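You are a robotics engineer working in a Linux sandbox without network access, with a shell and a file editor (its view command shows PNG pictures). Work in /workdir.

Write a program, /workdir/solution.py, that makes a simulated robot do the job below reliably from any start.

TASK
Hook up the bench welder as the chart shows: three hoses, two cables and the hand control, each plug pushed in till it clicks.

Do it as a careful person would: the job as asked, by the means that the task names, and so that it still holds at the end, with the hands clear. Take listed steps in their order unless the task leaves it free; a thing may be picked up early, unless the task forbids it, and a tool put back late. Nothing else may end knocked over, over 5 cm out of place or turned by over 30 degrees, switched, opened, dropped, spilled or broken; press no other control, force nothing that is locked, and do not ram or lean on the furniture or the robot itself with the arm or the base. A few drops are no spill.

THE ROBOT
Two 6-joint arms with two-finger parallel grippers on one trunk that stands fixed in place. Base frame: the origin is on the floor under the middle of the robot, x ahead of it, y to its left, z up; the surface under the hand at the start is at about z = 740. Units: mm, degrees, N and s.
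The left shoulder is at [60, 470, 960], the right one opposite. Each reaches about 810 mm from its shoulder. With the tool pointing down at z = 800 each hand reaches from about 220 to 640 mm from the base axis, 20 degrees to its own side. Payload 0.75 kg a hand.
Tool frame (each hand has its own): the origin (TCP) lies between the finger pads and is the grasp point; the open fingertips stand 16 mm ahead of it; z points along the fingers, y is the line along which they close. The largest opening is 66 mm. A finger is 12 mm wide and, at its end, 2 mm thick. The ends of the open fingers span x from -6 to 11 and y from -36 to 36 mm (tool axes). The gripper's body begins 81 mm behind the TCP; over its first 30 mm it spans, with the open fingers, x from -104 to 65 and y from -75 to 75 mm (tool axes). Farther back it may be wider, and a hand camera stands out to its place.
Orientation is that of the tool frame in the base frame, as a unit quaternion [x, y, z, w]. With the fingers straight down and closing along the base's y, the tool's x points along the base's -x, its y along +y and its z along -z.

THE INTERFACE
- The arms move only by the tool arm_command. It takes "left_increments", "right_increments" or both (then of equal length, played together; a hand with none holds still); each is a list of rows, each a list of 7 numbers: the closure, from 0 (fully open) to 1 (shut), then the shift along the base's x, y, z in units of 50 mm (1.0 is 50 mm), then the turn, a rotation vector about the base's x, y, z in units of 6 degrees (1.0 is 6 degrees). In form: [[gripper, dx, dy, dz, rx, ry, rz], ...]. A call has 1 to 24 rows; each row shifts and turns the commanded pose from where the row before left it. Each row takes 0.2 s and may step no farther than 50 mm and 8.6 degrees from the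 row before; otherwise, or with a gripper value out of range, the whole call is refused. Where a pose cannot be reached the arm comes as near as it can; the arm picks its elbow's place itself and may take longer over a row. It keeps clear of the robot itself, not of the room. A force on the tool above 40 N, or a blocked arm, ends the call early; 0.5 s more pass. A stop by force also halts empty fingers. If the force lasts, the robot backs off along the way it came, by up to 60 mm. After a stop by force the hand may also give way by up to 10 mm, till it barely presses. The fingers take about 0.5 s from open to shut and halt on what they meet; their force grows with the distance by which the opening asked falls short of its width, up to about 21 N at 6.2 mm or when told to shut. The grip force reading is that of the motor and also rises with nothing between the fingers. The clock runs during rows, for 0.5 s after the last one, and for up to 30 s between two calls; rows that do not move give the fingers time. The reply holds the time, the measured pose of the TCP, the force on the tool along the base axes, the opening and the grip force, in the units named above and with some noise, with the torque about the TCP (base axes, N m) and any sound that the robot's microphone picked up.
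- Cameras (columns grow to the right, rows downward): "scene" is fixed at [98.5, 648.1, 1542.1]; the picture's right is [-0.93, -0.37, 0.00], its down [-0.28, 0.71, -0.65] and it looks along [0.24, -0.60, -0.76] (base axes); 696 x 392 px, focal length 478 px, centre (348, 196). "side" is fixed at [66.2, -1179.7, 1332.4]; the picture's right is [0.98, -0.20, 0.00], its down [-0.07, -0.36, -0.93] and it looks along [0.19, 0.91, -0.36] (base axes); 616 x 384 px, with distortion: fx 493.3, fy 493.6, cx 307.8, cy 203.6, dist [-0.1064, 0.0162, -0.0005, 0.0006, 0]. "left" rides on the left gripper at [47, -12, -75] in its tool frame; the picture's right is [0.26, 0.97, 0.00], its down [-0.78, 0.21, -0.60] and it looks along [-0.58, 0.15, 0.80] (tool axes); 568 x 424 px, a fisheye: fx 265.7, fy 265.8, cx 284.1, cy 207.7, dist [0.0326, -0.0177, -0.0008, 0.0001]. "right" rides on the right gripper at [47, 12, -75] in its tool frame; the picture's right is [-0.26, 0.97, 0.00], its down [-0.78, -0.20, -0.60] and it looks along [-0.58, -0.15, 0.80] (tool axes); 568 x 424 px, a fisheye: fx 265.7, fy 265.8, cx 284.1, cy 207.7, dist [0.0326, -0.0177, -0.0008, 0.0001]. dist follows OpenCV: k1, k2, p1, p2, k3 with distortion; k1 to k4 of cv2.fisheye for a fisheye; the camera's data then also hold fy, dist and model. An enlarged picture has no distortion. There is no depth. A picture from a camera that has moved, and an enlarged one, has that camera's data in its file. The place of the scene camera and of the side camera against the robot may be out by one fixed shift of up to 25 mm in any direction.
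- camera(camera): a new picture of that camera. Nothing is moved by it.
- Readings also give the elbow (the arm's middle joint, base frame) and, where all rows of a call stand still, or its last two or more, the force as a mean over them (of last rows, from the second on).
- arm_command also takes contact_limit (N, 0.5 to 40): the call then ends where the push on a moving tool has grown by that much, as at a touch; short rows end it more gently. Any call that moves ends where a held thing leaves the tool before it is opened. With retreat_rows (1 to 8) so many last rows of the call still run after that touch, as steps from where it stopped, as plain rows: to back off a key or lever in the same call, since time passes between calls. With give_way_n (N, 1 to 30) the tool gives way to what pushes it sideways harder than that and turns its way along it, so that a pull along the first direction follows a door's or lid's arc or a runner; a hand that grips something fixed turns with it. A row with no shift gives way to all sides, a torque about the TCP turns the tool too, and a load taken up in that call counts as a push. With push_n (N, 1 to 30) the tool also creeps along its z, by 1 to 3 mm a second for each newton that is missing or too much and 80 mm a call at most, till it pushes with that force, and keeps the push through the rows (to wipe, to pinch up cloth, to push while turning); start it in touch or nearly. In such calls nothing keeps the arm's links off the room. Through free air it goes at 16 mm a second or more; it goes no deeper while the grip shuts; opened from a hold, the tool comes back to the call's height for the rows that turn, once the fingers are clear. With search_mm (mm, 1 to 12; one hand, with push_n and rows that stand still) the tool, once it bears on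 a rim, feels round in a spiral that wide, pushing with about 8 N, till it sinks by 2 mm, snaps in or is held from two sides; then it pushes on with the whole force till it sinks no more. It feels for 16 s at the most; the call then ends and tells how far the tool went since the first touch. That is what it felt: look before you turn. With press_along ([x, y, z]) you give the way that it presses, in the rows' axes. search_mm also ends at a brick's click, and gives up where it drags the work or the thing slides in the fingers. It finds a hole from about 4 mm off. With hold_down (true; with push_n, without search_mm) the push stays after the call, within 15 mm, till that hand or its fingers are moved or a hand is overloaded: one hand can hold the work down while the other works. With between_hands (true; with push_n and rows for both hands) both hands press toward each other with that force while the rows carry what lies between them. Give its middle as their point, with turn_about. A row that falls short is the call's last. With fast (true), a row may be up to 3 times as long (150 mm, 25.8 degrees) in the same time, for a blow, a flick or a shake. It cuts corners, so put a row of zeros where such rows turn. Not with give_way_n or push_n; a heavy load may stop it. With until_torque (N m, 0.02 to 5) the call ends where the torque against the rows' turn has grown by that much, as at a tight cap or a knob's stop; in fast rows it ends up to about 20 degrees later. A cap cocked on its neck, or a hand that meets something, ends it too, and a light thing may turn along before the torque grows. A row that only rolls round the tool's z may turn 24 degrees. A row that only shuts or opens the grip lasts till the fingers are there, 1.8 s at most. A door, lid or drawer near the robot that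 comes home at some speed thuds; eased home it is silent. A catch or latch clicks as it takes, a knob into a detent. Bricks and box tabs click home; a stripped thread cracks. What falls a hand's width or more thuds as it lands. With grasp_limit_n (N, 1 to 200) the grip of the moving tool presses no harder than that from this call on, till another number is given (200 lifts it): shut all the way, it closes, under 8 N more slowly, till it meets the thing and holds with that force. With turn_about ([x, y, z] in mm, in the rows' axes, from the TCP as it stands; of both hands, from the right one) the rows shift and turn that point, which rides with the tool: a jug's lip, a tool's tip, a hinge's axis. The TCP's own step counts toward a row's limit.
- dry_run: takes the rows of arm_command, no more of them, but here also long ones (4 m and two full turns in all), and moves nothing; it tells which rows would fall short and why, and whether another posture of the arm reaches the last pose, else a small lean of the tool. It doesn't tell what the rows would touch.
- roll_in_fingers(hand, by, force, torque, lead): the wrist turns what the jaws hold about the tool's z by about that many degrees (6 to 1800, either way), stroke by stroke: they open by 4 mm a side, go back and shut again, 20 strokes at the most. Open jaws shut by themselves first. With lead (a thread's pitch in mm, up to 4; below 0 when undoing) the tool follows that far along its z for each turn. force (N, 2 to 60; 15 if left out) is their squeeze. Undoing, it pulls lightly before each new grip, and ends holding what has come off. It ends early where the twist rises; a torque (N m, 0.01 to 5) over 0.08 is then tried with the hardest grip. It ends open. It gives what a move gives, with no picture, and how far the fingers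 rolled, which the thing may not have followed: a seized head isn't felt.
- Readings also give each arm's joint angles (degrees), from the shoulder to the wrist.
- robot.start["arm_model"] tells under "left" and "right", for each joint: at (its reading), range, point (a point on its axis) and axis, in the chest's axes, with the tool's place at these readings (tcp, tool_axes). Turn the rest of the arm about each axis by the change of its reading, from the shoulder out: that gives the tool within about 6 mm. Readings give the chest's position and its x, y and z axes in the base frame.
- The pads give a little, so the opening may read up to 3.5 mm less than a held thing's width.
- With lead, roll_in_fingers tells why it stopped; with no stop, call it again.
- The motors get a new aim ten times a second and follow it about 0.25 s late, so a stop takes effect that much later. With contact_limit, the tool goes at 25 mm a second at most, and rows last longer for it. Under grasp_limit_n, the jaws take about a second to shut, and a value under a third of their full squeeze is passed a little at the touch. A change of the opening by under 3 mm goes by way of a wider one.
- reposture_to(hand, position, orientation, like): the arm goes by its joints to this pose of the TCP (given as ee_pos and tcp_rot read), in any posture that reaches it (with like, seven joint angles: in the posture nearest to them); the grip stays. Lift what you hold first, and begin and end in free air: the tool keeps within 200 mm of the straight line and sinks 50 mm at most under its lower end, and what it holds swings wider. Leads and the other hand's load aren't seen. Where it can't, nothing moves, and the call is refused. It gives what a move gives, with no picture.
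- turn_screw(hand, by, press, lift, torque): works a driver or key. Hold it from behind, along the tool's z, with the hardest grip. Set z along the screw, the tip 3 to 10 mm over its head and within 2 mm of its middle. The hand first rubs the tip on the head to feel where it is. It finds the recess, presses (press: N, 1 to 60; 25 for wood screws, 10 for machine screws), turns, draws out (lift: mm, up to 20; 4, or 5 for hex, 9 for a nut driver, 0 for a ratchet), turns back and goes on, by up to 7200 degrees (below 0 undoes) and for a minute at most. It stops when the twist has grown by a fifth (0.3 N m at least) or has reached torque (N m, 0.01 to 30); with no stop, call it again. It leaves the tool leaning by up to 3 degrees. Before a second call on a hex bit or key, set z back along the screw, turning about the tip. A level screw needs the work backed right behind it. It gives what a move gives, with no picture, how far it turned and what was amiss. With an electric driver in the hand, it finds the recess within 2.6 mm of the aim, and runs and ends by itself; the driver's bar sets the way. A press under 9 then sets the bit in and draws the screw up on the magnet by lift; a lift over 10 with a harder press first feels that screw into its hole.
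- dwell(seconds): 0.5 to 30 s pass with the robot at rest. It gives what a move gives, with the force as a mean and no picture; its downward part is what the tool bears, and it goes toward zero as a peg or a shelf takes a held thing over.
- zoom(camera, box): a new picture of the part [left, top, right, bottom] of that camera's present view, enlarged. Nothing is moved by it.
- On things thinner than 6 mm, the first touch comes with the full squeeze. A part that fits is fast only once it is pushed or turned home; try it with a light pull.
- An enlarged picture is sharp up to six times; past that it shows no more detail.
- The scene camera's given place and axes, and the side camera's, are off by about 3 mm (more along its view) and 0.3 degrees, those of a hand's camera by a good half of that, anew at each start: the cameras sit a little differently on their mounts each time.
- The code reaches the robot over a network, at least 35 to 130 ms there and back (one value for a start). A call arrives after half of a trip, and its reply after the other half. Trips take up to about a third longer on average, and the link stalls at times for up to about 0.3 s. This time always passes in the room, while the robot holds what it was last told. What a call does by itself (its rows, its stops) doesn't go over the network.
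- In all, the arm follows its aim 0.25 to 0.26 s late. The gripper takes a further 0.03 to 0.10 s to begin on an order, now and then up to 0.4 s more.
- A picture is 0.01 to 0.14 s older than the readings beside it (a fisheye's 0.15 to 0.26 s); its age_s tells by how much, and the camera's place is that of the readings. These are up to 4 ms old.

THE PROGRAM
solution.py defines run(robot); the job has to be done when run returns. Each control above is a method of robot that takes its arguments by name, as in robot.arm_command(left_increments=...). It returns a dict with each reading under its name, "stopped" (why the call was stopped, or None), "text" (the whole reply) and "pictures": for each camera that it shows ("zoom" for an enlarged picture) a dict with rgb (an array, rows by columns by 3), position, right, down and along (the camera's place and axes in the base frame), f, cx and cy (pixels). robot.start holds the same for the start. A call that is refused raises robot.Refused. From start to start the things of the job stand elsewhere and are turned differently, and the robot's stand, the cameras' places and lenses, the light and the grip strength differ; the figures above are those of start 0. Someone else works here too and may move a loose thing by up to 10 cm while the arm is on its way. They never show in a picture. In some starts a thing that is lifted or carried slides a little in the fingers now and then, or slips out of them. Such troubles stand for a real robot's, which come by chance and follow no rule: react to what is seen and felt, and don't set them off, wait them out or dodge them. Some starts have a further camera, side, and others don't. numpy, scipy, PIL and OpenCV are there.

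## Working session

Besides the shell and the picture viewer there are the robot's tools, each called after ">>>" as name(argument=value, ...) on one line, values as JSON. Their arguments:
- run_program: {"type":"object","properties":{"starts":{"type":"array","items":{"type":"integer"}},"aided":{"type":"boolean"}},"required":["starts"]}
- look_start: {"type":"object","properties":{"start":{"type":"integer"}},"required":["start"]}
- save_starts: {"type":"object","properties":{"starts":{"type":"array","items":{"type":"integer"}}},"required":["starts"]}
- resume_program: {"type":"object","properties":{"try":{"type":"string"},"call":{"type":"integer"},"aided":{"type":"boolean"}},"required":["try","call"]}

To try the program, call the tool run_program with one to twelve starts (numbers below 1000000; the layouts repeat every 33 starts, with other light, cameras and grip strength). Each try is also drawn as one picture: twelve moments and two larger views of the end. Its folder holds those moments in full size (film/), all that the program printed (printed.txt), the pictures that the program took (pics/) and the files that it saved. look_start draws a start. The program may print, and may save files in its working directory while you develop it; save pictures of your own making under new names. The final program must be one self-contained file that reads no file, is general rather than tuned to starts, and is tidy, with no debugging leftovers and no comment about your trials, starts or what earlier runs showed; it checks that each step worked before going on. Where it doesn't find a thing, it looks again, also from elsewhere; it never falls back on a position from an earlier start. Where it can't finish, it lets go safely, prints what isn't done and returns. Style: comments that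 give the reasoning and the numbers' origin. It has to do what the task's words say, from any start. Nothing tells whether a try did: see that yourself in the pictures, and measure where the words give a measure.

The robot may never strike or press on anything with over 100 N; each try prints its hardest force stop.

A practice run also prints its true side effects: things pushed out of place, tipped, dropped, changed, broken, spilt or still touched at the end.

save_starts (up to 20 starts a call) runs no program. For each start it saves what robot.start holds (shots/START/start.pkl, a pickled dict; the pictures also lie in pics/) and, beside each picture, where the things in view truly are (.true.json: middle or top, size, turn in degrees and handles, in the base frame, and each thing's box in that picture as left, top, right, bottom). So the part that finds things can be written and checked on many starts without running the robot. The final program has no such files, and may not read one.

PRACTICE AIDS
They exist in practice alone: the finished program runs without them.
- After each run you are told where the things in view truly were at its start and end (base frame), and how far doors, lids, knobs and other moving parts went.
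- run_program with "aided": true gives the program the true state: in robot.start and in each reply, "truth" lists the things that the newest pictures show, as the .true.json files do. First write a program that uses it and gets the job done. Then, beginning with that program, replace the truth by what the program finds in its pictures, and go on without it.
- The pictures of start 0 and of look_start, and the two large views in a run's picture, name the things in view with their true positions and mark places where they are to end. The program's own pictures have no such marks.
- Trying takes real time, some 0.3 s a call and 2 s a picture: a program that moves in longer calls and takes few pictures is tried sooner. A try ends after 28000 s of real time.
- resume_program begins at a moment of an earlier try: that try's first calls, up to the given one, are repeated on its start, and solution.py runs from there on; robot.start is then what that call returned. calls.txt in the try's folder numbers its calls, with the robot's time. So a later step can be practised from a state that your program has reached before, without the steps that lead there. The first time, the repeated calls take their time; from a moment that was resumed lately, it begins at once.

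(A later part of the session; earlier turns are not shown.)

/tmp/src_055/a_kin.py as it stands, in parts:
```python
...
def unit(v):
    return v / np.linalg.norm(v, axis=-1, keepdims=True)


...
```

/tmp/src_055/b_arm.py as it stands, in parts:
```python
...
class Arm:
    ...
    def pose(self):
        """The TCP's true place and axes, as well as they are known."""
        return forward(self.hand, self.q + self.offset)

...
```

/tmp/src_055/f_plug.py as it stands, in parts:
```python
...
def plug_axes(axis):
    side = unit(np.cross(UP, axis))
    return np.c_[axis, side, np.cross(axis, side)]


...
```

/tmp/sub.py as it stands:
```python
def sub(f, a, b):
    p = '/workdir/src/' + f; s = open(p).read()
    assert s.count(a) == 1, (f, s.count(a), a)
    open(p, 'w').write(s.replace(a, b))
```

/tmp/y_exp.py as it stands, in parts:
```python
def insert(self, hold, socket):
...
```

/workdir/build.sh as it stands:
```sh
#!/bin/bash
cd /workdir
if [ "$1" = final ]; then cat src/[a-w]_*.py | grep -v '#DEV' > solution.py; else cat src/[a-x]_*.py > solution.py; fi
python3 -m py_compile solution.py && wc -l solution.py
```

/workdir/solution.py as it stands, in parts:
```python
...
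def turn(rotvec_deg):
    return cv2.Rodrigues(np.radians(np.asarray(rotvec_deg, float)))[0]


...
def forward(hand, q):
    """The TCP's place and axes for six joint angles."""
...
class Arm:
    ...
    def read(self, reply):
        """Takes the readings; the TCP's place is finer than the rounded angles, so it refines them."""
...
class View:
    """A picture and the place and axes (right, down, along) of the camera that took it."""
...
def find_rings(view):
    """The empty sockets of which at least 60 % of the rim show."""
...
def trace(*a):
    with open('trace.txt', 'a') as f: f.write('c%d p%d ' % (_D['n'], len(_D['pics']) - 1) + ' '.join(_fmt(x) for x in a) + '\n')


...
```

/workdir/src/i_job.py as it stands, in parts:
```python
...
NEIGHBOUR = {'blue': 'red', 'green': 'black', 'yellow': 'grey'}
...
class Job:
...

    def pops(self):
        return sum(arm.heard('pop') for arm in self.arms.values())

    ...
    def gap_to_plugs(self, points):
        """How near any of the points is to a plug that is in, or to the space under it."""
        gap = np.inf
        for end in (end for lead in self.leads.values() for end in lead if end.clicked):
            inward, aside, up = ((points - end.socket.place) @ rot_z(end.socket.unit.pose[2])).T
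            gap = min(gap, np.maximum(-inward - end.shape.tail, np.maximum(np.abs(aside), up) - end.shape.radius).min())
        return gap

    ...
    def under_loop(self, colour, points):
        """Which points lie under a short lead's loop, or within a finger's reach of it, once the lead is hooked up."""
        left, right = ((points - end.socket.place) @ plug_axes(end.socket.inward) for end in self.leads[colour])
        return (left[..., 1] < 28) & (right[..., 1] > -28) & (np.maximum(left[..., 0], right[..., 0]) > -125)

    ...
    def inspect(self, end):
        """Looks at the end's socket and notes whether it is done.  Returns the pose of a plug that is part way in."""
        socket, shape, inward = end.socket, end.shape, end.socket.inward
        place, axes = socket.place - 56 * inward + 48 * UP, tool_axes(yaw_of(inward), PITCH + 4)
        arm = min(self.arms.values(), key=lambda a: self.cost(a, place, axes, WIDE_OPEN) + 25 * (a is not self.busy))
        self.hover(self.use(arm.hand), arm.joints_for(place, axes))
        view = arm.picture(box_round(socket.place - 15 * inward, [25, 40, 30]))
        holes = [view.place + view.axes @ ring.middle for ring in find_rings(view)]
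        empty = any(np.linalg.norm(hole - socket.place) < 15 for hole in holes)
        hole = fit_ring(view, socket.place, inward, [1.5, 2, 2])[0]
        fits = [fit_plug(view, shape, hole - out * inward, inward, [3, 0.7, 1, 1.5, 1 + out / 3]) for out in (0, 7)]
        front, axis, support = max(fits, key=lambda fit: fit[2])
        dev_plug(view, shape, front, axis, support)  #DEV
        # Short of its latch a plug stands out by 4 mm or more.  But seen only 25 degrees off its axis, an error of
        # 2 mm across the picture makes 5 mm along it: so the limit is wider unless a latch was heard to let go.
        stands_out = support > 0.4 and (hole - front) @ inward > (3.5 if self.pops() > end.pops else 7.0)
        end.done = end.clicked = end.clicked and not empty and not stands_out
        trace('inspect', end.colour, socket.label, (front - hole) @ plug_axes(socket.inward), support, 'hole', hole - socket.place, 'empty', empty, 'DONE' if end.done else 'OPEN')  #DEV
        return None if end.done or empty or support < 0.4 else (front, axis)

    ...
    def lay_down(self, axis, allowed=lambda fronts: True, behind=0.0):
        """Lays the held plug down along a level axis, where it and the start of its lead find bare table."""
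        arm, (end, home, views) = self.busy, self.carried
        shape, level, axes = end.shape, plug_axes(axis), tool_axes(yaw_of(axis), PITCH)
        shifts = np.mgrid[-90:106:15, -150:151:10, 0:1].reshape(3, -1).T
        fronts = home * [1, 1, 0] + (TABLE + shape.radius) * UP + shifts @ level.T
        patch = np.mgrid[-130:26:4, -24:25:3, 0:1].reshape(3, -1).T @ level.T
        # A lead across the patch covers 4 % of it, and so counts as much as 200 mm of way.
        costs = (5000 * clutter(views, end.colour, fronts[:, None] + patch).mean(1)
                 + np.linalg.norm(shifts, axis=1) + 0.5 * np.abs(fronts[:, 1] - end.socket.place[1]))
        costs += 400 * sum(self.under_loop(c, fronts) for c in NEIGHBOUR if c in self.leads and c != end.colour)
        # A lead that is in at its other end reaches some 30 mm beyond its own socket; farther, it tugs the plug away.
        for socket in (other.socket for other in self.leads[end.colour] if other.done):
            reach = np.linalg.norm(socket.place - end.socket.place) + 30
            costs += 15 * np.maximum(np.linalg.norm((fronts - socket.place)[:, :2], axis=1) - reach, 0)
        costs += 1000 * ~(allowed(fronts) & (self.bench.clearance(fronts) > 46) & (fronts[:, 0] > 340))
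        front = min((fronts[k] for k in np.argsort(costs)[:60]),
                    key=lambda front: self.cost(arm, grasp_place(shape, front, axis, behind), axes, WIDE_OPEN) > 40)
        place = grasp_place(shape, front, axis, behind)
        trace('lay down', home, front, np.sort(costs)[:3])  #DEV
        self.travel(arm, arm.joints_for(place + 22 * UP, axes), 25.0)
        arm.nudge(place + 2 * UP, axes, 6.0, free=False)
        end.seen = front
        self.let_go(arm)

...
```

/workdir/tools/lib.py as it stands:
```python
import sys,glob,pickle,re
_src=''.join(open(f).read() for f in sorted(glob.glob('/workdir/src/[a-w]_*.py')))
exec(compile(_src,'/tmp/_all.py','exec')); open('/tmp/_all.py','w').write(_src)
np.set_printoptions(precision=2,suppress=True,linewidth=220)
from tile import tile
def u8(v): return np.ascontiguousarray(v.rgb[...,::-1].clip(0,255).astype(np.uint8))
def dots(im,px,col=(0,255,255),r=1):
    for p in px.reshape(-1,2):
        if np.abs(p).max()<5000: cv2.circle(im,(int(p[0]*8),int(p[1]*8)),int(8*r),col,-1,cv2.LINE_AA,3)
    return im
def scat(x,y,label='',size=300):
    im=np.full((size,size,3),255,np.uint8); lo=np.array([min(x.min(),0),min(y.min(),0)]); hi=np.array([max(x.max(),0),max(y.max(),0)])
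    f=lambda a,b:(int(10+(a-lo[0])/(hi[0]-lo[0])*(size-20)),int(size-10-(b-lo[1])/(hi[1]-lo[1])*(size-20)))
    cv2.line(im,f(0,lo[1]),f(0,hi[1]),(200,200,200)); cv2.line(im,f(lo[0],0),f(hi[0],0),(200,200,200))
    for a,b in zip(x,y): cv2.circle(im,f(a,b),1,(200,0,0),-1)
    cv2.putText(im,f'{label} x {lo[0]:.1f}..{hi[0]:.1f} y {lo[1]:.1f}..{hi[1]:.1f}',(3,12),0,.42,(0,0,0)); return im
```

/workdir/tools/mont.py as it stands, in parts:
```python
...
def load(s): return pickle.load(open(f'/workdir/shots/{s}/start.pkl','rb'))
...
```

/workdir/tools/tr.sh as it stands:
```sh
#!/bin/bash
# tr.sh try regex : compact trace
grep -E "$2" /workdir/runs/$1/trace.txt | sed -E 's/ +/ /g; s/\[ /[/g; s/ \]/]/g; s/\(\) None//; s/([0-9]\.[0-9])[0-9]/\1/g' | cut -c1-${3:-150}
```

```bash
cd /workdir && sed -n '393,440p' runs/056_start893/calls.txt | cut -c1-260; cat src/x_dev.py | head -70
```

```text
393 669.0 s arm_command
394 670.2 s arm_command
395 671.4 s arm_command
396 672.4 s arm_command
397 674.0 s arm_command
398 676.6 s arm_command
399 678.0 s arm_command
400 679.4 s arm_command
401 680.4 s arm_command
402 681.8 s arm_command
403 682.8 s arm_command
404 685.6 s arm_command
405 686.6 s arm_command
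406 688.0 s arm_command
407 689.5 s arm_command
408 690.5 s arm_command
409 692.1 s arm_command
410 693.3 s arm_command
411 694.3 s arm_command
412 695.9 s arm_command
413 697.2 s arm_command
414 698.2 s arm_command
415 699.6 s arm_command
416 700.7 s arm_command
417 702.1 s arm_command
418 703.3 s reposture_to
419 704.4 s arm_command
420 705.4 s arm_command
421 707.0 s arm_command
422 708.1 s arm_command
423 709.1 s arm_command
424 710.5 s arm_command
425 711.6 s arm_command
426 712.6 s arm_command
427 714.0 s arm_command
428 715.1 s arm_command
429 716.1 s arm_command
430 717.5 s arm_command
431 718.7 s arm_command
432 719.7 s arm_command
433 721.1 s arm_command
434 722.2 s arm_command
435 723.8 s arm_command
436 724.9 s reposture_to
437 726.0 s arm_command
438 727.0 s arm_command
439 728.6 s arm_command
440 730.3 s arm_command


import pickle, traceback, time
np.set_printoptions(precision=2, suppress=True, linewidth=250)
_D = dict(n=0, pics=[], im=None, calls=[], truth=None)


def _fmt(x):
    if isinstance(x, (float, np.floating)): return '%.2f' % x
    if isinstance(x, (list, tuple)): return '(' + ' '.join(_fmt(v) for v in x) + ')'
    return str(x)


def trace(*a):
    with open('trace.txt', 'a') as f: f.write('c%d p%d ' % (_D['n'], len(_D['pics']) - 1) + ' '.join(_fmt(x) for x in a) + '\n')


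def _dots(px, col):
    im = _D['im']
    for p in px.reshape(-1, 2):
        if np.abs(p).max() < 5000: cv2.circle(im, (int(p[0] * 8), int(p[1] * 8)), 7, col, -1, cv2.LINE_AA, 3)
    cv2.imwrite('d%03d.jpg' % (len(_D['pics']) - 1), im)


def dev_picture(arm, view):
    _D['pics'].append(dict(n=_D['n'], hand=arm.hand, q=arm.q.copy(), opening=arm.opening, offset=arm.offset.copy(), mount=arm.mount,
                           mount_error=arm.mount_error.copy(), truth=_D['truth'], fits=[], covered=cv2.imencode('.png', view.covered)[1],
                           pic=dict(png=cv2.imencode('.png', view.rgb.astype(np.uint8))[1], f=view.f, cx=view.centre[0] + .5, cy=view.centre[1] + .5)))
    _D['im'] = np.ascontiguousarray((255 * (view.rgb[..., ::-1] / 255) ** 0.75).astype(np.uint8))
    _dots(np.zeros((0, 2)), 0)


def dev_plug(view, shape, front, axis, support):
    A = plug_axes(axis); px = view.project(front + shape.outline((view.place - front) @ A)[0] @ A.T)
    _D['pics'][-1]['fits'].append(('plug', [k for k, v in SHAPES.items() if v is shape][0], view.place, view.axes, front, axis, support))
    cv2.putText(_D['im'], 'plug %.2f' % support, (400, 25), 0, 0.8, (0, 255, 255), 2)
    _dots(px[view.shows(px)], (255, 255, 0))


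def dev_ring(view, middle, inward, rim):
    px = view.project(middle + RING * circle(90) @ np.array([np.cross(UP, inward), UP]))
    _D['pics'][-1]['fits'].append(('ring', view.place, view.axes, middle, inward, rim))
    cv2.putText(_D['im'], 'ring %.2f' % rim, (400, 55), 0, 0.8, (0, 255, 255), 2)
    _dots(np.vstack([px[view.shows(px)], view.project(middle)]), (255, 0, 255))


class _Spy:
    def __init__(self, robot): self._r = robot; self.start = robot.start; self.Refused = robot.Refused

    def __getattr__(self, name):
        def call(**k):
            r = getattr(self._r, name)(**k); _D['n'] += 1
            if r.get('truth'): _D['truth'] = r['truth']
            _D['calls'].append((name, k, {a: b for a, b in r.items() if a not in ('pictures', 'text')}))
            if r.get('heard') or r.get('stopped'): trace('   EVENT', r.get('heard'), r.get('stopped'))
            return r
        return call


_run = run


def run(robot):
    try:
        _run(_Spy(robot))
    except Exception:
        trace(traceback.format_exc()); print('CRASH', traceback.format_exc()[-300:])
    finally:
        pickle.dump((_D['pics'], _D['calls']), open('log.pkl', 'wb'))
```

View /workdir/runs/056_start893/film/07_634s.png

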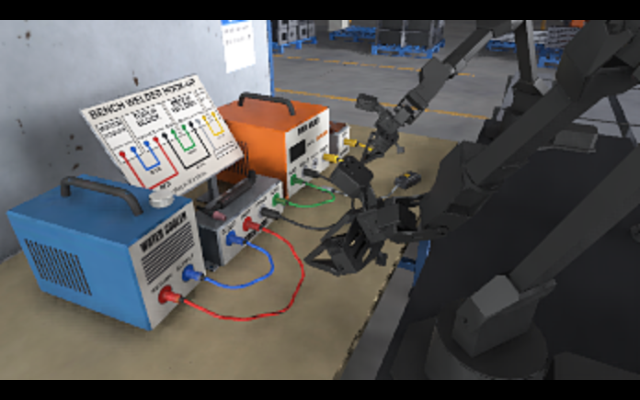

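```bash
cd /workdir && python3 - <<'EOF'
import pickle
p,c=pickle.load(open('runs/056_start893/log.pkl','rb'))
for i in list(range(378,384))+list(range(391,440)):
    n,k,r=c[i]
    print(i+1,n[:5],[round(x) for x in r['right_ee_pos']] if 'right_ee_pos' in r else None,[round(x) for x in r.get('right_contact_force',[])],r.get('right_opening'),'STOP' if r.get('stopped') else '', r.get('heard') or '')
EOF
```

```text
379 zoom None [] None  
380 arm_c [502, -54, 784] [-12, -12, 11] 24.5  
381 arm_c [506, -53, 779] [-12, -13, 18] 24.4  
382 arm_c [506, -52, 780] [-9, -9, 10] 24.5  
383 arm_c [508, -54, 781] [-4, -2, 10] 35.9  
384 arm_c [475, -59, 804] [8, 11, -6] 37.0  
392 zoom None [] None  
393 arm_c [508, -57, 784] [-1, 0, 12] 39.0  
394 arm_c [504, -59, 763] [0, 0, 5] 39.5  
395 arm_c [504, -60, 755] [-6, -7, 7] 39.9  
396 arm_c [504, -59, 755] [7, 8, 1] 39.9  
397 arm_c [504, -58, 756] [4, 6, 1] 16.3  
398 arm_c [463, -63, 764] [10, 11, -6] 16.3  
399 arm_c [458, -68, 782] [15, 12, -8] 16.3  
400 arm_c [469, -84, 815] [6, 5, -5] 16.7 STOP 
401 arm_c [468, -84, 815] [10, 6, -12] 16.7  
402 arm_c [469, -88, 812] [6, 3, -5] 16.7 STOP 
403 arm_c [469, -88, 812] [12, 12, -12] 16.7  
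404 arm_c [465, -81, 772] [-4, -2, 5] 16.4  
405 arm_c [463, -79, 773] [8, 10, -6] 16.4  
406 arm_c [462, -80, 773] [5, 8, -6] 29.4  
407 arm_c [467, -97, 806] [6, 2, -3] 33.0 STOP 
408 arm_c [465, -96, 806] [13, 10, -12] 30.8  
409 arm_c [464, -96, 805] [14, 13, -9] 44.5  
410 arm_c [466, -106, 812] [3, 1, -5] 47.0 STOP 
411 arm_c [465, -103, 812] [10, 9, -10] 45.4  
412 arm_c [463, -101, 812] [7, 7, -8] 58.5  
413 arm_c [465, -113, 819] [8, 5, -6] 61.7 STOP 
414 arm_c [465, -112, 819] [14, 13, -12] 60.1  
415 arm_c [465, -111, 819] [12, 13, -11] 66.1  
416 arm_c [464, -118, 819] [6, 4, -5] 66.1 STOP 
417 arm_c [464, -116, 819] [8, 6, -8] 58.0  
418 repos [464, -118, 818] [10, 6, -8] 60.0 STOP 
419 arm_c [466, -118, 821] [9, 7, -8] 60.1 STOP 
420 arm_c [465, -116, 821] [10, 9, -14] 57.7  
421 arm_c [465, -116, 820] [10, 9, -13] 66.0  
422 arm_c [464, -120, 821] [8, 6, -7] 66.0 STOP 
423 arm_c [464, -118, 821] [13, 13, -14] 66.0  
424 arm_c [464, -118, 821] [14, 13, -12] 66.0  
425 arm_c [463, -122, 821] [6, 5, -6] 66.0 STOP 
426 arm_c [462, -120, 821] [12, 13, -11] 66.0  
427 arm_c [462, -120, 821] [12, 13, -10] 66.0  
428 arm_c [462, -123, 822] [8, 6, -6] 66.0 STOP 
429 arm_c [462, -122, 822] [13, 13, -14] 66.0  
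430 arm_c [461, -121, 822] [12, 12, -13] 66.0  
431 arm_c [460, -124, 824] [8, 5, -7] 66.0 STOP 
432 arm_c [461, -123, 825] [11, 12, -11] 66.0  
433 arm_c [460, -122, 825] [10, 11, -11] 66.0  
434 arm_c [458, -125, 826] [8, 4, -6] 66.0 STOP 
435 arm_c [459, -122, 827] [10, 8, -7] 57.6  
436 repos [457, -124, 827] [7, 4, -5] 59.8 STOP 
437 arm_c [459, -126, 833] [6, 3, -6] 58.9 STOP 
438 arm_c [457, -124, 833] [9, 7, -10] 57.1  pop
439 arm_c [456, -123, 833] [4, 6, -8] 65.8  
440 arm_c [424, -128, 871] [7, 7, -5] 65.8  
```

```bash
cd /workdir && cat src/c_view.py | sed -n 1,79p; ls tools; head -30 xlib.py; nproc
```

```text
# ---------------------------------------------------------------------------
# Pictures.  Only enlarged ones are used: they are free of distortion.
# ---------------------------------------------------------------------------
SCATTER = np.vstack([np.zeros(5), np.random.default_rng(0).normal(size=(1200, 5))])     # changes of a pose to try


class View:
    """A picture and the place and axes (right, down, along) of the camera that took it."""

    def __init__(self, picture, place, axes):
        self.rgb = np.asarray(picture['rgb'], np.float32)
        self.smooth = cv2.GaussianBlur(self.rgb, (0, 0), 0.7)
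        self.f = picture['f']
        self.centre = np.array([picture['cx'], picture['cy']]) - 0.5      # as array indices
        self.place, self.axes = place, axes
        self.covered = np.zeros(self.rgb.shape[:2], np.uint8)
        self.tints = None
        self._slopes = {}

    def within(self, origin, axes):
        """The same picture, with places counted in another frame."""
        view = copy.copy(self)
        view.place, view.axes = (self.place - origin) @ axes, axes.T @ self.axes
        return view

    def cover(self, points):
        """Masks what lies behind the convex body that has these corners."""
        hull = cv2.convexHull(np.int32(self.project(points).clip(-9999, 9999)))
        cv2.fillConvexPoly(self.covered, hull, 1)
        cv2.polylines(self.covered, [hull], True, 1, 5)

    def project(self, points):
        c = (points - self.place) @ self.axes
        return self.centre + self.f * c[..., :2] / np.maximum(c[..., 2:], 1e-3)

    def rays(self, pixels):
        """Directions in the camera's own axes."""
        return np.concatenate([(pixels - self.centre) / self.f, np.ones(pixels.shape[:-1] + (1,))], -1)

    def shows(self, pixels, margin=2):
        size = np.array(self.rgb.shape[1::-1])
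        return ((pixels >= margin) & (pixels <= size - 1 - margin)).all(-1) & (sample(self.covered, pixels) == 0)

    def slopes(self, blur):
        """The gradients of the colours' logarithms, so that edges count alike in shade and light."""
        if blur not in self._slopes:
            smooth = np.log(cv2.GaussianBlur(self.rgb, (0, 0), blur) + 14.0)
            self._slopes[blur] = [cv2.Scharr(smooth, -1, *d) * (2.5 * blur / 32) for d in ((1, 0), (0, 1))]
        return self._slopes[blur]

    def contrast(self, pixels, normals, blur):
        """The strength of an edge across each normal, less what runs the other way."""
        gx, gy = (sample(g, pixels) for g in self.slopes(blur))
        across = np.linalg.norm(gx * normals[..., :1] + gy * normals[..., 1:], axis=-1)
        along = np.linalg.norm(gy * normals[..., :1] - gx * normals[..., 1:], axis=-1)
        return np.maximum(across - along, 0)


def sample(image, pixels):
    """Interpolated values at any array of pixel places."""
    flat = np.clip(pixels.reshape(-1, 2), -9, 9999).astype(np.float32)
    padded = np.concatenate([flat, np.zeros((-len(flat) % 512, 2), np.float32)]).reshape(-1, 512, 2)
    values = cv2.remap(image, padded, None, cv2.INTER_LINEAR, borderMode=cv2.BORDER_REPLICATE)
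    return values.reshape((-1,) + image.shape[2:])[:len(flat)].reshape(pixels.shape[:-1] + image.shape[2:])


def seek_edges(view, pixels, normals, reach, blur):
    """For each pixel, the distance along its normal to the likeliest edge, and that edge's strength."""
    steps = np.linspace(-reach, reach, 25)
    strength = view.contrast(pixels[:, None] + steps[:, None] * normals[:, None], normals[:, None], blur)
    peak = np.zeros_like(strength, bool)
    peak[:, 1:-1] = (strength[:, 1:-1] >= strength[:, :-2]) & (strength[:, 1:-1] > strength[:, 2:])
    best = np.argmax(peak * np.sqrt(strength) * np.exp(-(steps / reach) ** 2), 1).clip(1, len(steps) - 2)
    rows = np.arange(len(pixels))
    before, at, after = (strength[rows, best + k] for k in (-1, 0, 1))
    shift = np.clip(0.5 * (after - before) / np.maximum(2 * at - before - after, 1e-6), -1, 1)
    return steps[best] + shift * (steps[1] - steps[0]), at * peak[rows, best] * view.shows(pixels)

ba0.py
ba1.py
calls.py
chart.py
closeups.py
crop.py
data.py
kin.py
kin2.py
lib.py
logv.py
mkexp.py
mkresume.py
mont.py
pics.py
prof.py
rings0.py
showlog.py
stiff.py
stiff2.py
t1.py
t10.py
t11.py
t12.py
t13.py
t14.py
t15.py
t16.py
t17.py
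t18.py
t19.py
t2.py
t20.py
t21.py
t3.py
t4.py
t5.py
t6.py
t7.py
t8.py
t9.py
t_ring.py
tau.py
tau2.py
tile.py
tr.sh
x_exp.py
import numpy as np, pickle, time
from scipy.spatial.transform import Rotation as Rot
np.set_printoptions(precision=2,suppress=True,linewidth=200)
def R_of(yaw,pitch,roll=0):
    R0=np.array([[-1,0,0],[0,1,0],[0,0,-1.]])
    return Rot.from_euler('z',yaw,degrees=True).as_matrix()@Rot.from_euler('x',roll,degrees=True).as_matrix()@Rot.from_euler('y',-pitch,degrees=True).as_matrix()@R0
class X:
    def __init__(s,robot):
        s.robot=robot; st=robot.start; s.last=st
        s.cmd={h:(np.array(st[h+'_ee_pos']),Rot.from_quat(st[h+'_tcp_rot']).as_matrix()) for h in('left','right')} if 'left_ee_pos' in st else {}
        s.log=[('start',st)]; s.g={'left':0,'right':0}
    def pose(s,h):
        return np.array(s.last[h+'_ee_pos']),Rot.from_quat(s.last[h+'_tcp_rot']).as_matrix()
    def rows(s,h,rows,tag='',**kw):
        r=s.robot.arm_command(**{h+'_increments':[list(map(float,x)) for x in rows]},**kw)
        s.last=r; s.log.append((tag,r))
        p,R=s.pose(h)
        if r['stopped'] or 'commanded pose is now' in r['text']: s.cmd[h]=(p,R)
        print(tag,h,'t',r['t'],'p',p,'err',p-s.cmd[h][0],'rerr',Rot.from_matrix(R@s.cmd[h][1].T).as_rotvec(degrees=True),'F',np.array(r.get(h+'_mean force',r[h+'_contact_force'])),'q',np.array(r[h+'_joint angles']),'op',r[h+'_opening'],r[h+'_finger_force'],r['stopped'],{k:v for k,v in r.items() if not k.startswith(('left','right','chest')) and k not in('t','text','pictures','truth','stopped') and not k.startswith('stop')})
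        return r
    def go(s,h,p,R=None,g=None,step=25,still=2,tag='',**kw):
        p0,R0=s.cmd[h]; p=np.array(p,float)
        if R is None: R=R0
        if g is not None: s.g[h]=g
        g=s.g[h]
        rv=Rot.from_matrix(R@R0.T).as_rotvec(degrees=True)
        n=int(max(1,np.ceil(np.linalg.norm(p-p0)/step),np.ceil(np.linalg.norm(rv)/6)))
        rows=[[g,*((p-p0)/n/50),*(rv/n/6)]]*n+[[g,0,0,0,0,0,0]]*still
        s.cmd[h]=(p,R)
        while len(rows)>24:
2
```

```bash
cd /workdir && cat tools/logv.py; cat > /tmp/insp.py <<'EOF'
import sys,glob,re,pickle,numpy as np,cv2
sys.path.insert(0,'/workdir')
import solution as S
num=lambda s:[float(x) for x in re.findall(r'-?\d+\.?\d*(?:e-?\d+)?',s)]
def view_of(p):
    pp,r=S.forward(p['hand'],p['q']+p['offset'])
    place,axes=pp+r@(p['mount'][0]+p['mount_error'][:3]), r@S.turn(p['mount_error'][3:])@p['mount'][1]
    pic=dict(p['pic']); pic['rgb']=cv2.imdecode(pic['png'],1)
    v=S.View(pic,place,axes); v.covered=cv2.imdecode(p['covered'],0); return v
for d in sorted(glob.glob(sys.argv[1])):
    try: pics,_=pickle.load(open(d+'/log.pkl','rb'))
    except Exception as e: print(d,'no log'); continue
    socks=[]; L=open(d+'/trace.txt').read().split('\n')
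    for l in L:
        if '=====' in l: socks.append((l.split()[3],l.split()[4],np.array(num(l.split('[')[1]))))
    near=[]
    for l in L:
        if ' inspect ' in l:
            w=l.split(); k=int(w[1][1:]); v=view_of(pics[k])
            s=min((x[2] for x in socks if x[:2]==(w[3],w[4])),key=lambda s:np.linalg.norm(s-v.place))
            h=[v.place+v.axes@r.middle-s for r in S.find_rings(v)]
            b=min(h,key=np.linalg.norm) if h else np.full(3,999.)
            if 'OPEN' in l: print(d[5:],w[3],w[4],'OPEN',b.round(1))
            else: near.append(round(np.linalg.norm(b)))
    print(d[5:],'done nearest',sorted(near)[:4])
EOF
time python3 /tmp/insp.py 'runs/05[56]_*'
```

```text
from lib import *
def load(t): return pickle.load(open('/workdir/runs/%s/log.pkl'%t,'rb'))
def vw(P,i,final=True):
    l=P[i]; f=[p for p in P if p['hand']==l['hand']][-1] if final else l
    p,r=forward(l['hand'],l['q']+f['offset']); m=l['mount']; e=f['mount_error']
    pic=dict(l['pic'],rgb=cv2.imdecode(l['pic']['png'],1))
    v=View(pic,p+r@(m[0]+e[:3]),r@turn(e[3:])@m[1]); v.covered=cv2.imdecode(l['covered'],0); return v
055_start476 done nearest [59, 59, 1730, 1730]
055_start509 green GAS OPEN [-1.  -1.1 -1.7]
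055_start509 green GAS OPEN [-0.9 -0.9 -1.6]
055_start509 green GAS OPEN [-0.8 -1.  -1.7]
055_start509 green GAS OPEN [-0.9 -1.  -1.6]
055_start509 green GAS OPEN [-0.8 -1.  -1.5]
055_start509 done nearest [59, 1730, 1730, 1730]
055_start575 done nearest [59, 59, 1730, 1730]
055_start773 black POWER OPEN [-1.7  0.2 -1. ]
055_start773 done nearest [58, 58, 1730, 1730]
055_start798 blue COLD OPEN [-0.9 -0.2  0.7]
055_start798 done nearest [57, 1730, 1730, 1730]
055_start805 done nearest [54, 55, 1730, 1730]
055_start806 green GAS OPEN [-0.1 -0.7 -1.2]
055_start806 green GAS OPEN [-0.4 -0.6 -1.2]
055_start806 green GAS OPEN [ 0.  -0.7 -1.3]
055_start806 green GAS OPEN [-0.2 -0.5 -1.8]
055_start806 green GAS OPEN [-0.1 -1.  -1.5]
055_start806 done nearest [59, 1730, 1730, 1730]
055_start808 done nearest [55, 55, 1730, 1730]
055_start811 done nearest [58, 58, 1730, 1730]
055_start812 blue SUPPLY OPEN [-2.  -0.7  1.6]
055_start812 done nearest [1730, 1730, 1730, 1730]
055_start816 blue SUPPLY OPEN [-2.2 -0.5  1.4]
055_start816 blue SUPPLY OPEN [-2.8 -0.2  1. ]
055_start816 done nearest [58, 58, 58, 1730]
055_start839 green GAS OPEN [-0.6 -0.5 -1.5]
055_start839 green GAS OPEN [-0.8 -0.4 -1.4]
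055_start839 green GAS OPEN [-0.7 -0.2 -1.5]
055_start839 green GAS OPEN [-0.6 -0.4 -1.5]
055_start839 green GAS OPEN [-0.6 -0.3 -1.3]
055_start839 green GAS OPEN [-0.  -0.7 -1.2]
055_start839 done nearest [58, 1730, 1730, 1730]
056_start872 green GAS OPEN [-0.3 -0.9 -1.6]
056_start872 done nearest [59, 59, 1730, 1730]
056_start891 done nearest [55, 55, 59, 1730]
056_start892 red HOT OPEN [-0.3 -1.6  1.5]
056_start892 done nearest [55, 56, 58, 1730]
056_start893 grey REMOTE OPEN [-0.5 -3.3 -2.4]
056_start893 grey REMOTE OPEN [-0.5 -3.5 -2.3]
056_start893 grey REMOTE OPEN [ -1.5 -10.3  -2.3]
056_start893 black MINUS OPEN [ -3.2 -10.7  -2.3]
056_start893 black MINUS OPEN [ -3.7 -10.5  -2.2]
056_start893 black MINUS OPEN [ -3.4 -10.7  -2.2]
056_start893 black MINUS OPEN [ -3.4 -10.5  -2.5]
056_start893 black MINUS OPEN [ -3.3 -10.6  -2.3]
056_start893 black MINUS OPEN [ -3.2 -10.7  -2.4]
056_start893 black MINUS OPEN [ -3.4 -10.6  -2.5]
056_start893 grey REMOTE OPEN [ -1.6 -10.2  -2.3]
056_start893 black MINUS OPEN [ -3.3 -10.5  -2.4]
056_start893 black MINUS OPEN [ -3.4 -10.3  -2.5]
056_start893 black MINUS OPEN [ -3.6 -10.5  -2.3]
056_start893 black MINUS OPEN [ -3.3 -10.5  -2.4]
056_start893 black MINUS OPEN [ -3.3 -10.6  -2.3]
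056_start893 done nearest [48, 1730, 1730, 1730]
056_start894 blue SUPPLY OPEN [-4.1 -0.9  1.6]
056_start894 green GAS OPEN [ 0.2  0.  -0.8]
056_start894 done nearest [55, 57, 1730, 1730]
056_start895 done nearest [56, 56, 1730, 1730]
056_start896 red HOT OPEN [-1.3  0.2 -0.4]
056_start896 black MINUS OPEN [-0.5 -1.4 -1.3]
056_start896 done nearest [59, 1730, 1730, 1730]
056_start898 done nearest [57, 1730, 1730, 1730]
056_start899 done nearest [58, 59, 61, 1730]
056_start905 done nearest [59, 59, 1730, 1730]
056_start938 done nearest [59, 59, 1730, 1730]
056_start971 done nearest [58, 59, 1730, 1730]
real	0m31.282s
user	0m27.325s
sys	0m0.655s
```

```bash
cd /tmp && cat > /tmp/p2.py <<'EOF'
from sub import sub
sub('i_job.py', '''        holes = [view.place + view.axes @ ring.middle for ring in find_rings(view)]
        empty = any(np.linalg.norm(hole - socket.place) < 15 for hole in holes)
''', '''        shifts = [view.place + view.axes @ ring.middle - socket.place for ring in find_rings(view)]
        shift = min(shifts, key=np.linalg.norm, default=np.full(3, np.inf))
        empty = np.linalg.norm(shift) < 25        # under half of the sockets' spacing
        # The arm's own error is up to 4 mm.  If the ring is farther off, a lead has dragged its unit along.
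        if empty and np.linalg.norm(shift[:2]) > 5:
            trace('UNIT MOVED', shift)  #DEV
            socket.unit.pose[:2] += shift[:2]
''')
sub('i_job.py', '''        costs += 400 * sum(self.under_loop(c, fronts) for c in NEIGHBOUR if c in self.leads and c != end.colour)
''', '''        costs += 400 * sum(self.under_loop(c, fronts) for c in NEIGHBOUR if c in self.leads and c != end.colour)
        # Behind a plug that is in, its lead hangs in the air, where a finger could get caught on it.
        for socket in (other.socket for other in self.seated()):
            costs += 400 * (np.abs((fronts - socket.place) @ plug_axes(socket.inward)[:, 1]) < 28)
''')
sub('i_job.py', '''    def pops(self):
''', '''    def seated(self):
        return [end for lead in self.leads.values() for end in lead if end.clicked]

    def pops(self):
''')
sub('i_job.py', '''        for end in (end for lead in self.leads.values() for end in lead if end.clicked):
''', '''        for end in self.seated():
''')
EOF
python3 /tmp/p2.py; cd /workdir; ./build.sh; grep -n "self.attempt(self.inspect" src/i_job.py
python3 - <<'EOF'
import glob,re,numpy as np
num=lambda s:[float(x) for x in re.findall(r'-?\d+\.?\d*(?:e-?\d+)?',s)]
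for f in sorted(glob.glob('runs/0[45]*/trace.txt')):
    L=open(f).read().split('\n')
    for i,l in enumerate(L):
        if '=====' in l: col=l.split()[3:5]
        if ' down 18 ' in l:
            v=num(l.split('down 18')[1])
            if v[2]>22.5: print(f[5:17],col,v,[re.sub(' +',' ',x.split(' ',2)[2])[:45] for x in L[i+1:i+3]])
EOF
```

```text
1742 solution.py
535:                self.attempt(self.inspect, end)
045_start476 ['black', 'POWER'] [2.35, 0.72, 22.95] [' down 7.50 [ 2.97 5.47 21.02]', 'SETBACK the hand came down on something']
045_start476 ['black', 'POWER'] [3.57, 6.99, 33.27] ['SETBACK the hand came down on something', '===== black POWER try 2 [513.5 40.76 795. ]']
045_start476 ['black', 'POWER'] [-7.1, 13.59, 30.15] ['SETBACK the hand came down on something', '===== black POWER try 3 [513.5 40.76 795. ]']
045_start476 ['black', 'POWER'] [1.55, 9.36, 32.07] ['SETBACK the hand came down on something', '===== yellow PLUS try 0 [ 510.35 -305.85 795.']
045_start476 ['black', 'POWER'] [-3.26, 10.79, 27.59] [' down 7.50 [-3.27 11.51 24.11]', 'SETBACK the hand came down on something']
045_start476 ['black', 'POWER'] [1.04, 10.1, 32.04] ['SETBACK the hand came down on something', '===== black POWER try 6 [513.5 40.76 795. ]']
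045_start476 ['black', 'POWER'] [2.94, 5.59, 31.74] ['SETBACK the hand came down on something', 'inspect yellow WORK [-0. -0.17 -0.9 ] 0.76 ho']
045_start476 ['black', 'POWER'] [-0.94, 6.88, 28.15] [' down 7.50 [-1.75 7.98 23.45]', 'SETBACK the hand came down on something']
045_start476 ['black', 'POWER'] [0.7, 6.87, 30.45] ['SETBACK the hand came down on something', '===== black POWER try 9 [513.5 40.76 795. ]']
045_start476 ['black', 'POWER'] [2.94, 3.84, 30.26] ['SETBACK the hand came down on something', 'inspect yellow WORK [ 0.26 -0.19 -0.95] 0.77 ']
045_start509 ['black', 'POWER'] [0.62, 12.23, 39.94] ['SETBACK the hand came down on something', '===== black POWER try 2 [514.79 38.58 795. ]']
045_start509 ['black', 'POWER'] [-5.15, 14.69, 40.19] ['SETBACK the hand came down on something', '===== black POWER try 3 [514.79 38.58 795. ]']
045_start509 ['black', 'POWER'] [-1.55, 5.72, 26.55] [' down 7.50 [-1.02 9.45 21.89]', 'SETBACK the hand came down on something']
045_start509 ['black', 'POWER'] [-5.8, 13.01, 32.08] ['SETBACK the hand came down on something', '===== black POWER try 5 [514.79 38.58 795. ]']
045_start509 ['black', 'POWER'] [-3.22, 15.28, 36.32] ['SETBACK the hand came down on something', '===== black POWER try 6 [514.79 38.58 795. ]']
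045_start509 ['black', 'POWER'] [-8.77, 12.47, 31.03] ['SETBACK the hand came down on something', 'inspect yellow WORK [ 0.22 0.09 -0.72] 0.71 h']
045_start509 ['black', 'POWER'] [10.23, 1.06, 31.47] ['SETBACK the hand came down on something', '===== black POWER try 9 [514.79 38.58 795. ]']
045_start575 ['black', 'POWER'] [1.16, 4.41, 26.79] [' down 7.50 [ 1.09 6.98 25.82]', 'SETBACK the hand came down on something']
045_start575 ['black', 'POWER'] [0.56, 11.47, 35.99] ['SETBACK the hand came down on something', '===== black POWER try 2 [512.62 42.26 795. ]']
045_start575 ['black', 'POWER'] [-13.39, 18.27, 32.39] ['SETBACK the hand came down on something', '===== black POWER try 3 [512.62 42.26 795. ]']
045_start575 ['black', 'POWER'] [-10.17, 14.43, 29.08] ['SETBACK the hand came down on something', '===== yellow PLUS try 0 [ 511.1 -304.46 795. ']
045_start575 ['black', 'POWER'] [-0.08, 7.2, 31.48] ['SETBACK the hand came down on something', '===== black POWER try 5 [512.62 42.26 795. ]']
045_start575 ['black', 'POWER'] [-2.5, 10.75, 32.66] ['SETBACK the hand came down on something', '===== black POWER try 6 [512.62 42.26 795. ]']
045_start575 ['black', 'POWER'] [1.0, 9.7, 32.1] ['SETBACK the hand came down on something', 'inspect yellow WORK [ 0.45 0.02 -0.8 ] 0.70 h']
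045_start575 ['black', 'POWER'] [-4.85, 7.1, 28.8] [' down 7.50 [-4.05 11.12 23.73]', 'SETBACK the hand came down on something']
045_start575 ['black', 'POWER'] [-2.36, 7.5, 30.83] ['SETBACK the hand came down on something', '===== black POWER try 9 [512.62 42.26 795. ]']
045_start575 ['black', 'POWER'] [5.53, 7.62, 31.88] ['SETBACK the hand came down on something', 'inspect yellow WORK [ 0.81 -0.07 -1.01] 0.67 ']
046_start476 ['black', 'POWER'] [-0.17, -3.62, 28.46] [' down 7.50 [3.78 6.34 2.97]', ' down -1.50 [ 5.51 5.22 -3.04]']Traceback (most recent call last):
  File "<stdin>", line 9, in <module>
IndexError: list index out of range
```

```bash
cd /workdir && cat > src/x_resume.py <<'EOF'


_connect = Job.connect


def _shifted(self, end):
    if end.tries == 0 and end.socket.label in ('MINUS', 'REMOTE'):
        end.socket.unit.pose[:2] += [-3, 14] if end.socket.label == 'MINUS' else [-2, -14]
        trace('HOOK shifted')
    return _connect(self, end)


Job.connect = _shifted
EOF
./build.sh
```

```text
1755 solution.py
```

>>> run_program(starts=[893,900])

```text
start 893: the program ran to its end; ended at 698 s after 430 calls; force stops 0; side effects: none; picture: runs/057_start893/film.png
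truly, at the start (base frame, mm): blue hose middle [401.0, 435.0, 744.0]; blue plug middle [504.0, 438.0, 748.0], turned -127.0 degrees; blue plug middle [425.0, 335.0, 748.0], turned -127.0 degrees; red hose middle [319.0, 367.0, 744.0]; red plug middle [431.0, 498.0, 748.0], turned -87.0 degrees; red plug middle [443.0, 246.0, 748.0], turned -87.0 degrees; green hose middle [416.0, 139.0, 744.0]; green plug middle [512.0, 169.0, 747.0], turned -112.0 degrees; green plug middle [469.0, 64.0, 747.0], turned -112.0 degrees; black cable middle [333.0, 42.0, 744.0]; black plug middle [412.0, 187.0, 751.0], turned -73.0 degrees; black plug middle [479.0, -35.0, 751.0], turned -73.0 degrees; yellow cable middle [409.0, -242.0, 745.0]; yellow plug middle [497.0, -180.0, 751.0], turned -95.0 degrees; yellow plug middle [485.0, -318.0, 751.0], turned -95.0 degrees; grey lead middle [376.0, -97.0, 745.0]
truly, at the end (base frame, mm): blue hose middle [478.0, 377.0, 790.0]; blue plug middle [560.0, 441.0, 795.0], turned -87.0 degrees; blue plug middle [557.0, 315.0, 795.0], turned -90.0 degrees; red hose middle [440.0, 377.0, 772.0]; red plug middle [556.0, 502.0, 795.0], turned -86.0 degrees; red plug middle [556.0, 255.0, 795.0], turned -90.0 degrees; green hose middle [489.0, 71.0, 790.0]; green plug middle [558.0, 135.0, 795.0], turned -90.0 degrees; green plug middle [572.0, 23.0, 795.0], turned -92.0 degrees; black cable middle [442.0, 81.0, 778.0]; black plug middle [553.0, 195.0, 795.0], turned -90.0 degrees; black plug middle [565.0, -35.0, 795.0], turned -92.0 degrees; yellow cable middle [474.0, -218.0, 787.0]; yellow plug middle [559.0, -151.0, 795.0], turned -92.0 degrees; yellow plug middle [553.0, -290.0, 794.0], turned -89.0 degrees; grey lead middle [441.0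, -114.0, 768.0]
All eleven plugs have clicked and are still in.

start 900: the program ran to its end; ended at 695 s after 449 calls; force stops 0; side effects: none; picture: runs/057_start900/film.png
truly, at the start (base frame, mm): blue hose middle [359.0, 271.0, 744.0]; blue plug middle [424.0, 350.0, 748.0], turned -79.0 degrees; blue plug middle [450.0, 223.0, 748.0], turned -79.0 degrees; red hose middle [313.0, 285.0, 744.0]; red plug middle [416.0, 423.0, 748.0], turned -84.0 degrees; red plug middle [444.0, 173.0, 748.0], turned -84.0 degrees; green hose middle [362.0, -42.0, 744.0]; green plug middle [397.0, 48.0, 747.0], turned -57.0 degrees; green plug middle [458.0, -47.0, 747.0], turned -57.0 degrees; black cable middle [303.0, 10.0, 744.0]; black plug middle [428.0, 116.0, 751.0], turned -94.0 degrees; black plug middle [411.0, -114.0, 751.0], turned -94.0 degrees; yellow cable middle [307.0, -279.0, 745.0]; yellow plug middle [408.0, -248.0, 751.0], turned -116.0 degrees; yellow plug middle [349.0, -373.0, 751.0], turned -115.0 degrees; grey lead middle [345.0, -171.0, 745.0]
truly, at the end (base frame, mm): blue hose middle [415.0, 275.0, 791.0]; blue plug middle [481.0, 344.0, 795.0], turned -89.0 degrees; blue plug middle [508.0, 215.0, 795.0], turned -90.0 degrees; red hose middle [379.0, 277.0, 772.0]; red plug middle [480.0, 406.0, 795.0], turned -89.0 degrees; red plug middle [507.0, 155.0, 795.0], turned -90.0 degrees; green hose middle [427.0, -18.0, 791.0]; green plug middle [507.0, 35.0, 795.0], turned -90.0 degrees; green plug middle [503.0, -74.0, 795.0], turned -90.0 degrees; black cable middle [383.0, -15.0, 777.0]; black plug middle [503.0, 95.0, 795.0], turned -90.0 degrees; black plug middle [497.0, -132.0, 794.0], turned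 -91.0 degrees; yellow cable middle [422.0, -322.0, 788.0]; yellow plug middle [495.0, -248.0, 795.0], turned -90.0 degrees; yellow plug middle [503.0, -390.0, 795.0], turned -89.0 degrees; grey lead middle [372.0, -190.0, 768.0]
All eleven plugs have clicked and are still in.
```

```bash
cd /workdir && rm src/x_resume.py && ./build.sh && for s in 893 900; do echo "== $s"; tools/tr.sh 057_start$s 'SETBACK|OVER|HOOK|UNIT|lay down|EVENT.*(pop|thud|force)' 150 | head -20; done; tools/tr.sh 057_start893 'push|ring' 150 | tail -32;  tools/tr.sh 056_start894 '.' 150 | awk '/^c(29|3[0-9]|4[0-9]|5[0-9]) /' | grep -E 'blue|SETB|====' | head -50; tools/tr.sh 056_start872 '.' 150 | awk '/^c(18[3-9]|19[0-9]|20[0-9]|21[0-9]) /' | grep -E 'green|SETB|====' | head -50
```

```text
1742 solution.py
== 893
c241 p49 HOOK shifted
c255 p52 SETBACK the socket does not show
c257 p52 lay down [496.2 -49.4 748.5] [496.6 -39.4 750.8] [26.3 26.3 30.8]
c265 p53 UNIT MOVED [1.5 -17.2 -2.2]
c352 p68 HOOK shifted
c365 p71 SETBACK the socket does not show
c367 p71 lay down [509.3 -95.6 746.7] [507.5 -135.6 748.8] [51.5 51.5 54.5]
c375 p72 UNIT MOVED [3.3 14.5 -2.9]
== 900
c134 p29 EVENT thud stopped in row 8 (left hand): the held thing left the tool; the commanded pose is now the measured one
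c134 p29 SETBACK the arm was stopped
c262 p51 HOOK shifted
c276 p54 SETBACK the socket does not show
c278 p54 lay down [430.5 -117.9 749.7] [430.5 -117.9 750.8] [0.7 15.2 21.8]
c286 p55 UNIT MOVED [2.7 -13.8 -0.5]
c373 p70 HOOK shifted
c385 p73 SETBACK the socket does not show
c387 p73 lay down [481.2 -186.1 748.8] [465.5 -215.8 748.8] [46.6 53.3 59.9]
c395 p74 UNIT MOVED [2.4 13.9 -0.1]
c225 p47 ring [-0.3 -0.9 1.5] 0.8 tip [-18.5 -9.5 -13.8]
c228 p48 ring [-0.4 -0.9 1.8] 0.3 tip [-12.1 0.6 -0.6]
c232 p48 push 4 [0.4 0.] [-9.1 -0.8 -0.3] [-9.8 3.8 1.9]
c233 p48 push 9 [0.6 0.] [-4.4 -0.8 -0.2] [-12.0 2.2 1.3]
c234 p48 push 14 [0.8 0.] [-2.1 -0.6 -0.3] [-21. 4.4 2.]
c235 p48 push 18 [0.8 0.] [1.5 -0.9 0.1] [-17.6 0.2 0.2]
c255 p52 ring [-0.4 -7.7 6.9] 0.0 tip [-17.9 4.7 -13.6]
c278 p56 ring [0.5 0.2 -3.0] 0.7 tip [-19.0 8.8 -12.1]
c281 p57 ring [0.4 0.3 -3.0] 0.3 tip [-11.0 0.4 -0.5]
c285 p57 push 4 [0. 0.] [-8.4 -0.6 -0.2] [-13.3 -13.1 2.2]
c286 p57 push 9 [0. 0.] [-4.2 -0.5 -0.3] [-15.7 -10.8 1.4]
c287 p57 push 14 [0. 0.] [-0.4 -0.7 -0.7] [-22.0 -12.0 1.3]
c288 p57 push 18 [0. 0.] [1.6 -0.9 -0.8] [-26.0 -11.9 0.8]
c307 p61 ring [0.8 1.1 -2.6] 0.6 tip [-18.7 8.4 -9.2]
c310 p62 ring [0.8 0.9 -2.7] 0.4 tip [-11.4 1.6 -1.3]
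c314 p62 push 4 [0. 0.] [-10.3 -0.1 -0.7] [-12.1 -7.4 2.9]
c315 p62 push 9 [0. 0.] [-6.5 -0.2 -0.5] [-10.1 -2.8 0.0]
c316 p62 push 14 [0. 0.] [-2.9 -0.2 -0.8] [-19.9 -7.8 0.7]
c317 p62 push 18 [0. 0.0] [1.8 -0.7 -0.9] [-22.4 -5.4 0.7]
c336 p66 ring [-0.3 -1.9 -2.3] 0.7 tip [-19.4 6.6 -11.8]
c339 p67 ring [-0.4 -2.1 -2.3] 0.4 tip [-9.2 2.0 1.3]
c343 p67 push 4 [0.3 0.] [-8.8 -0.7 -0.5] [-10.7 -4.2 3.4]
c344 p67 push 9 [0.3 0.] [-4.4 -1.1 -0.6] [-13.0 -2.8 1.5]
c345 p67 push 14 [1.5 0.] [-0.4 -1.1 -0.9] [-18.9 -4.1 2.9]
c346 p67 push 18 [2.4 0.4] [0.7 -1.1 -0.0] [-16.9 -3.0 -2.2]
c365 p71 ring [-0.5 -1.3 6.9] 0.0 tip [-19.9 7.7 -10.5]
c389 p75 ring [-0.5 0.2 -2.9] 0.3 tip [-19.5 10.8 -12.9]
c392 p76 ring [-0.7 0.1 -2.7] 0.3 tip [-10.5 0.2 0.3]
c397 p76 push 4 [0. 0.] [-6.6 0.5 -0.3] [-13.5 -10.1 3.1]
c398 p76 push 9 [0. 0.] [-4.1 0.1 -0.2] [-13.6 -5.7 1.6]
c399 p76 push 14 [0. 0.] [-2.6 0.1 -0.5] [-20.0 -6.9 1.6]
c400 p76 push 18 [0. 0.] [0.2 -0.3 -0.5] [-20.5 -5.0 0.1]
c29 p11 ===== blue SUPPLY try 0 [566. 386.3 795.]
c33 p12 plug blue 0 [469.3 270.2 746.4] 6.8 0.4 score 1.4 support 0.7 merit 0.3 lead aslant
c35 p13 plug blue 0 [471.8 271.4 745.4] 6.2 0.4 score 1.2 support 0.7 merit 0.3 lead aslant
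c35 p13 plug blue 13 [368.0 171.4 753.2] -5.1 -2.0 score 0.6 support 0.4 merit -0.4 aslant
c39 p15 plug blue 0 [468.7 271.0 746.5] 6.5 0.4 score 1.4 support 0.7 merit 0.3 lead aslant
c41 p16 plug blue 0 [471.3 270.2 746.0] 6.5 1.0 score 1.2 support 0.5 merit 0.1 lead aslant
c43 p17 plug blue 0 [469.1 270.2 746.5] 6.8 0.5 score 1.4 support 0.7 merit 0.3 lead aslant
c45 p18 SETBACK the plug was not found
c45 p18 ===== blue COLD try 0 [518.2 263.4 795.]
c47 p19 plug blue 0 [469.0 271.0 746.8] 6.5 0.8 score 1.3 support 0.6 merit 0.2 lead aslant
c47 p19 plug blue 0 [485.2 140.4 745.8] 7.2 0.7 score 1.3 support 0.7 merit 0.3 aslant
c50 p20 close blue [482.3 141.0 747.4] 6.4 0.5 support 0.7
c183 p39 inspect green GAS [-1.2 0.2 0.4] 0.6 hole [-0.3 -0.9 -0.9] empty False DONE
c183 p39 ===== green GAS try 0 [513.1 -134.1 795.]
c185 p40 plug green 0 [339.2 -146.8 744.0] -71.4 -3.6 score 0.9 support 0.4 merit -0.1 lead aslant
c185 p40 plug green 13 [335.5 -145.2 747.8] -68.4 -6.2 score 0.9 support 0.3 merit -0.2 lead aslant
c185 p40 plug green 26 [333.2 -153.1 749.5] -48.5 -28.5 score 0.9 support 0.3 merit -0.3 aslant
c185 p40 plug green 26 [451.8 10.9 751.9] 22.6 -24.6 score 0.6 support 0.4 merit -0.5 
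c189 p42 plug green 0 [337.5 -146.7 744.8] -70.8 -5.0 score 0.9 support 0.4 merit -0.1 lead aslant
c189 p42 plug green 13 [336.1 -145.1 746.1] -63.8 -12.8 score 0.9 support 0.3 merit -0.2 lead aslant
c189 p42 plug green 13 [491.4 18.5 751.2] 18.8 -17.1 score 0.6 support 0.4 merit -0.5 
c189 p42 plug green 26 [329.4 -143.3 752.6] -43.8 -26.8 score 0.9 support 0.3 merit -0.2 aslant
c189 p42 plug green 26 [472.1 12.0 750.9] 26.6 -26.2 score 0.6 support 0.3 merit -0.6 lead 
c191 p43 plug green 0 [335.5 -146.8 751.9] -73.6 8.5 score 1.2 support 0.3 merit -0.0 lead aslant
c191 p43 plug green 13 [336.3 -145.8 748.9] -68.6 -5.3 score 1.2 support 0.3 merit -0.1 aslant
c191 p43 plug green 26 [335.9 -144.3 748.6] -63.3 -17.9 score 1.2 support 0.3 merit -0.1 aslant
c193 p44 plug green 13 [338.9 -149.1 743.1] -69.4 -7.1 score 0.9 support 0.3 merit -0.3 lead aslant
c193 p44 plug green 26 [332.4 -155.5 747.1] -53.4 -29.6 score 0.8 support 0.4 merit -0.3 
c202 p48 plug green 26 [477.2 -49.4 751.9] -22.2 -23.5 score 0.7 support 0.2 merit -0.6 lead 
c209 p51 SETBACK the plug was not found
c209 p51 ===== green GAS try 1 [513.1 -134.1 795.]
c211 p52 inspect green GAS [-7.5 0.0 -1.1] 0.0 hole [-0.2 -0.9 -1.6] empty True OPEN
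c213 p53 plug green 0 [337.6 -146.4 744.9] -74.6 -1.4 score 0.9 support 0.3 merit -0.1 lead aslant
c213 p53 plug green 13 [335.2 -145.9 747.3] -69.5 -6.3 score 1.0 support 0.3 merit -0.3 lead aslant
c213 p53 plug green 26 [331.2 -150.0 750.6] -38.3 -32.8 score 0.9 support 0.3 merit -0.3 aslant
c215 p54 plug green 26 [491.4 32.7 754.1] 21.9 -32.8 score 0.7 support 0.4 merit -0.5 aslant
c217 p55 plug green 0 [333.9 -146.7 748.6] -80.5 5.3 score 1.0 support 0.3 merit -0.1 lead aslant
c217 p55 plug green 13 [335.6 -145.8 746.7] -68.6 -7.0 score 1.0 support 0.3 merit -0.2 lead aslant
c217 p55 plug green 26 [331.6 -144.4 750.1] -38.3 -28.6 score 0.9 support 0.3 merit -0.3 aslant
c219 p56 plug green 0 [337.2 -146.5 746.7] -69.4 -3.0 score 1.2 support 0.4 merit 0.0 lead aslant
c219 p56 plug green 0 [492.9 39.1 748.7] -24.8 4.7 score 0.7 support 0.3 merit -0.3 aslant
c219 p56 plug green 13 [336.9 -146.5 747.3] -68.7 -4.5 score 1.3 support 0.4 merit -0.1 lead aslant
c219 p56 plug green 13 [501.0 34.8 743.6] -0.1 -8.7 score 0.8 support 0.3 merit -0.3 lead aslant
c219 p56 plug green 13 [319.7 -48.9 746.9] 87.9 -20.3 score 0.6 support 0.1 merit -0.8 aslant
c219 p56 plug green 26 [334.7 -147.4 752.0] -62.3 -16.5 score 1.2 support 0.3 merit -0.2 lead aslant
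c219 p56 plug green 26 [506.5 31.2 759.1] 13.3 -28.1 score 0.9 support 0.3 merit -0.3 aslant
```

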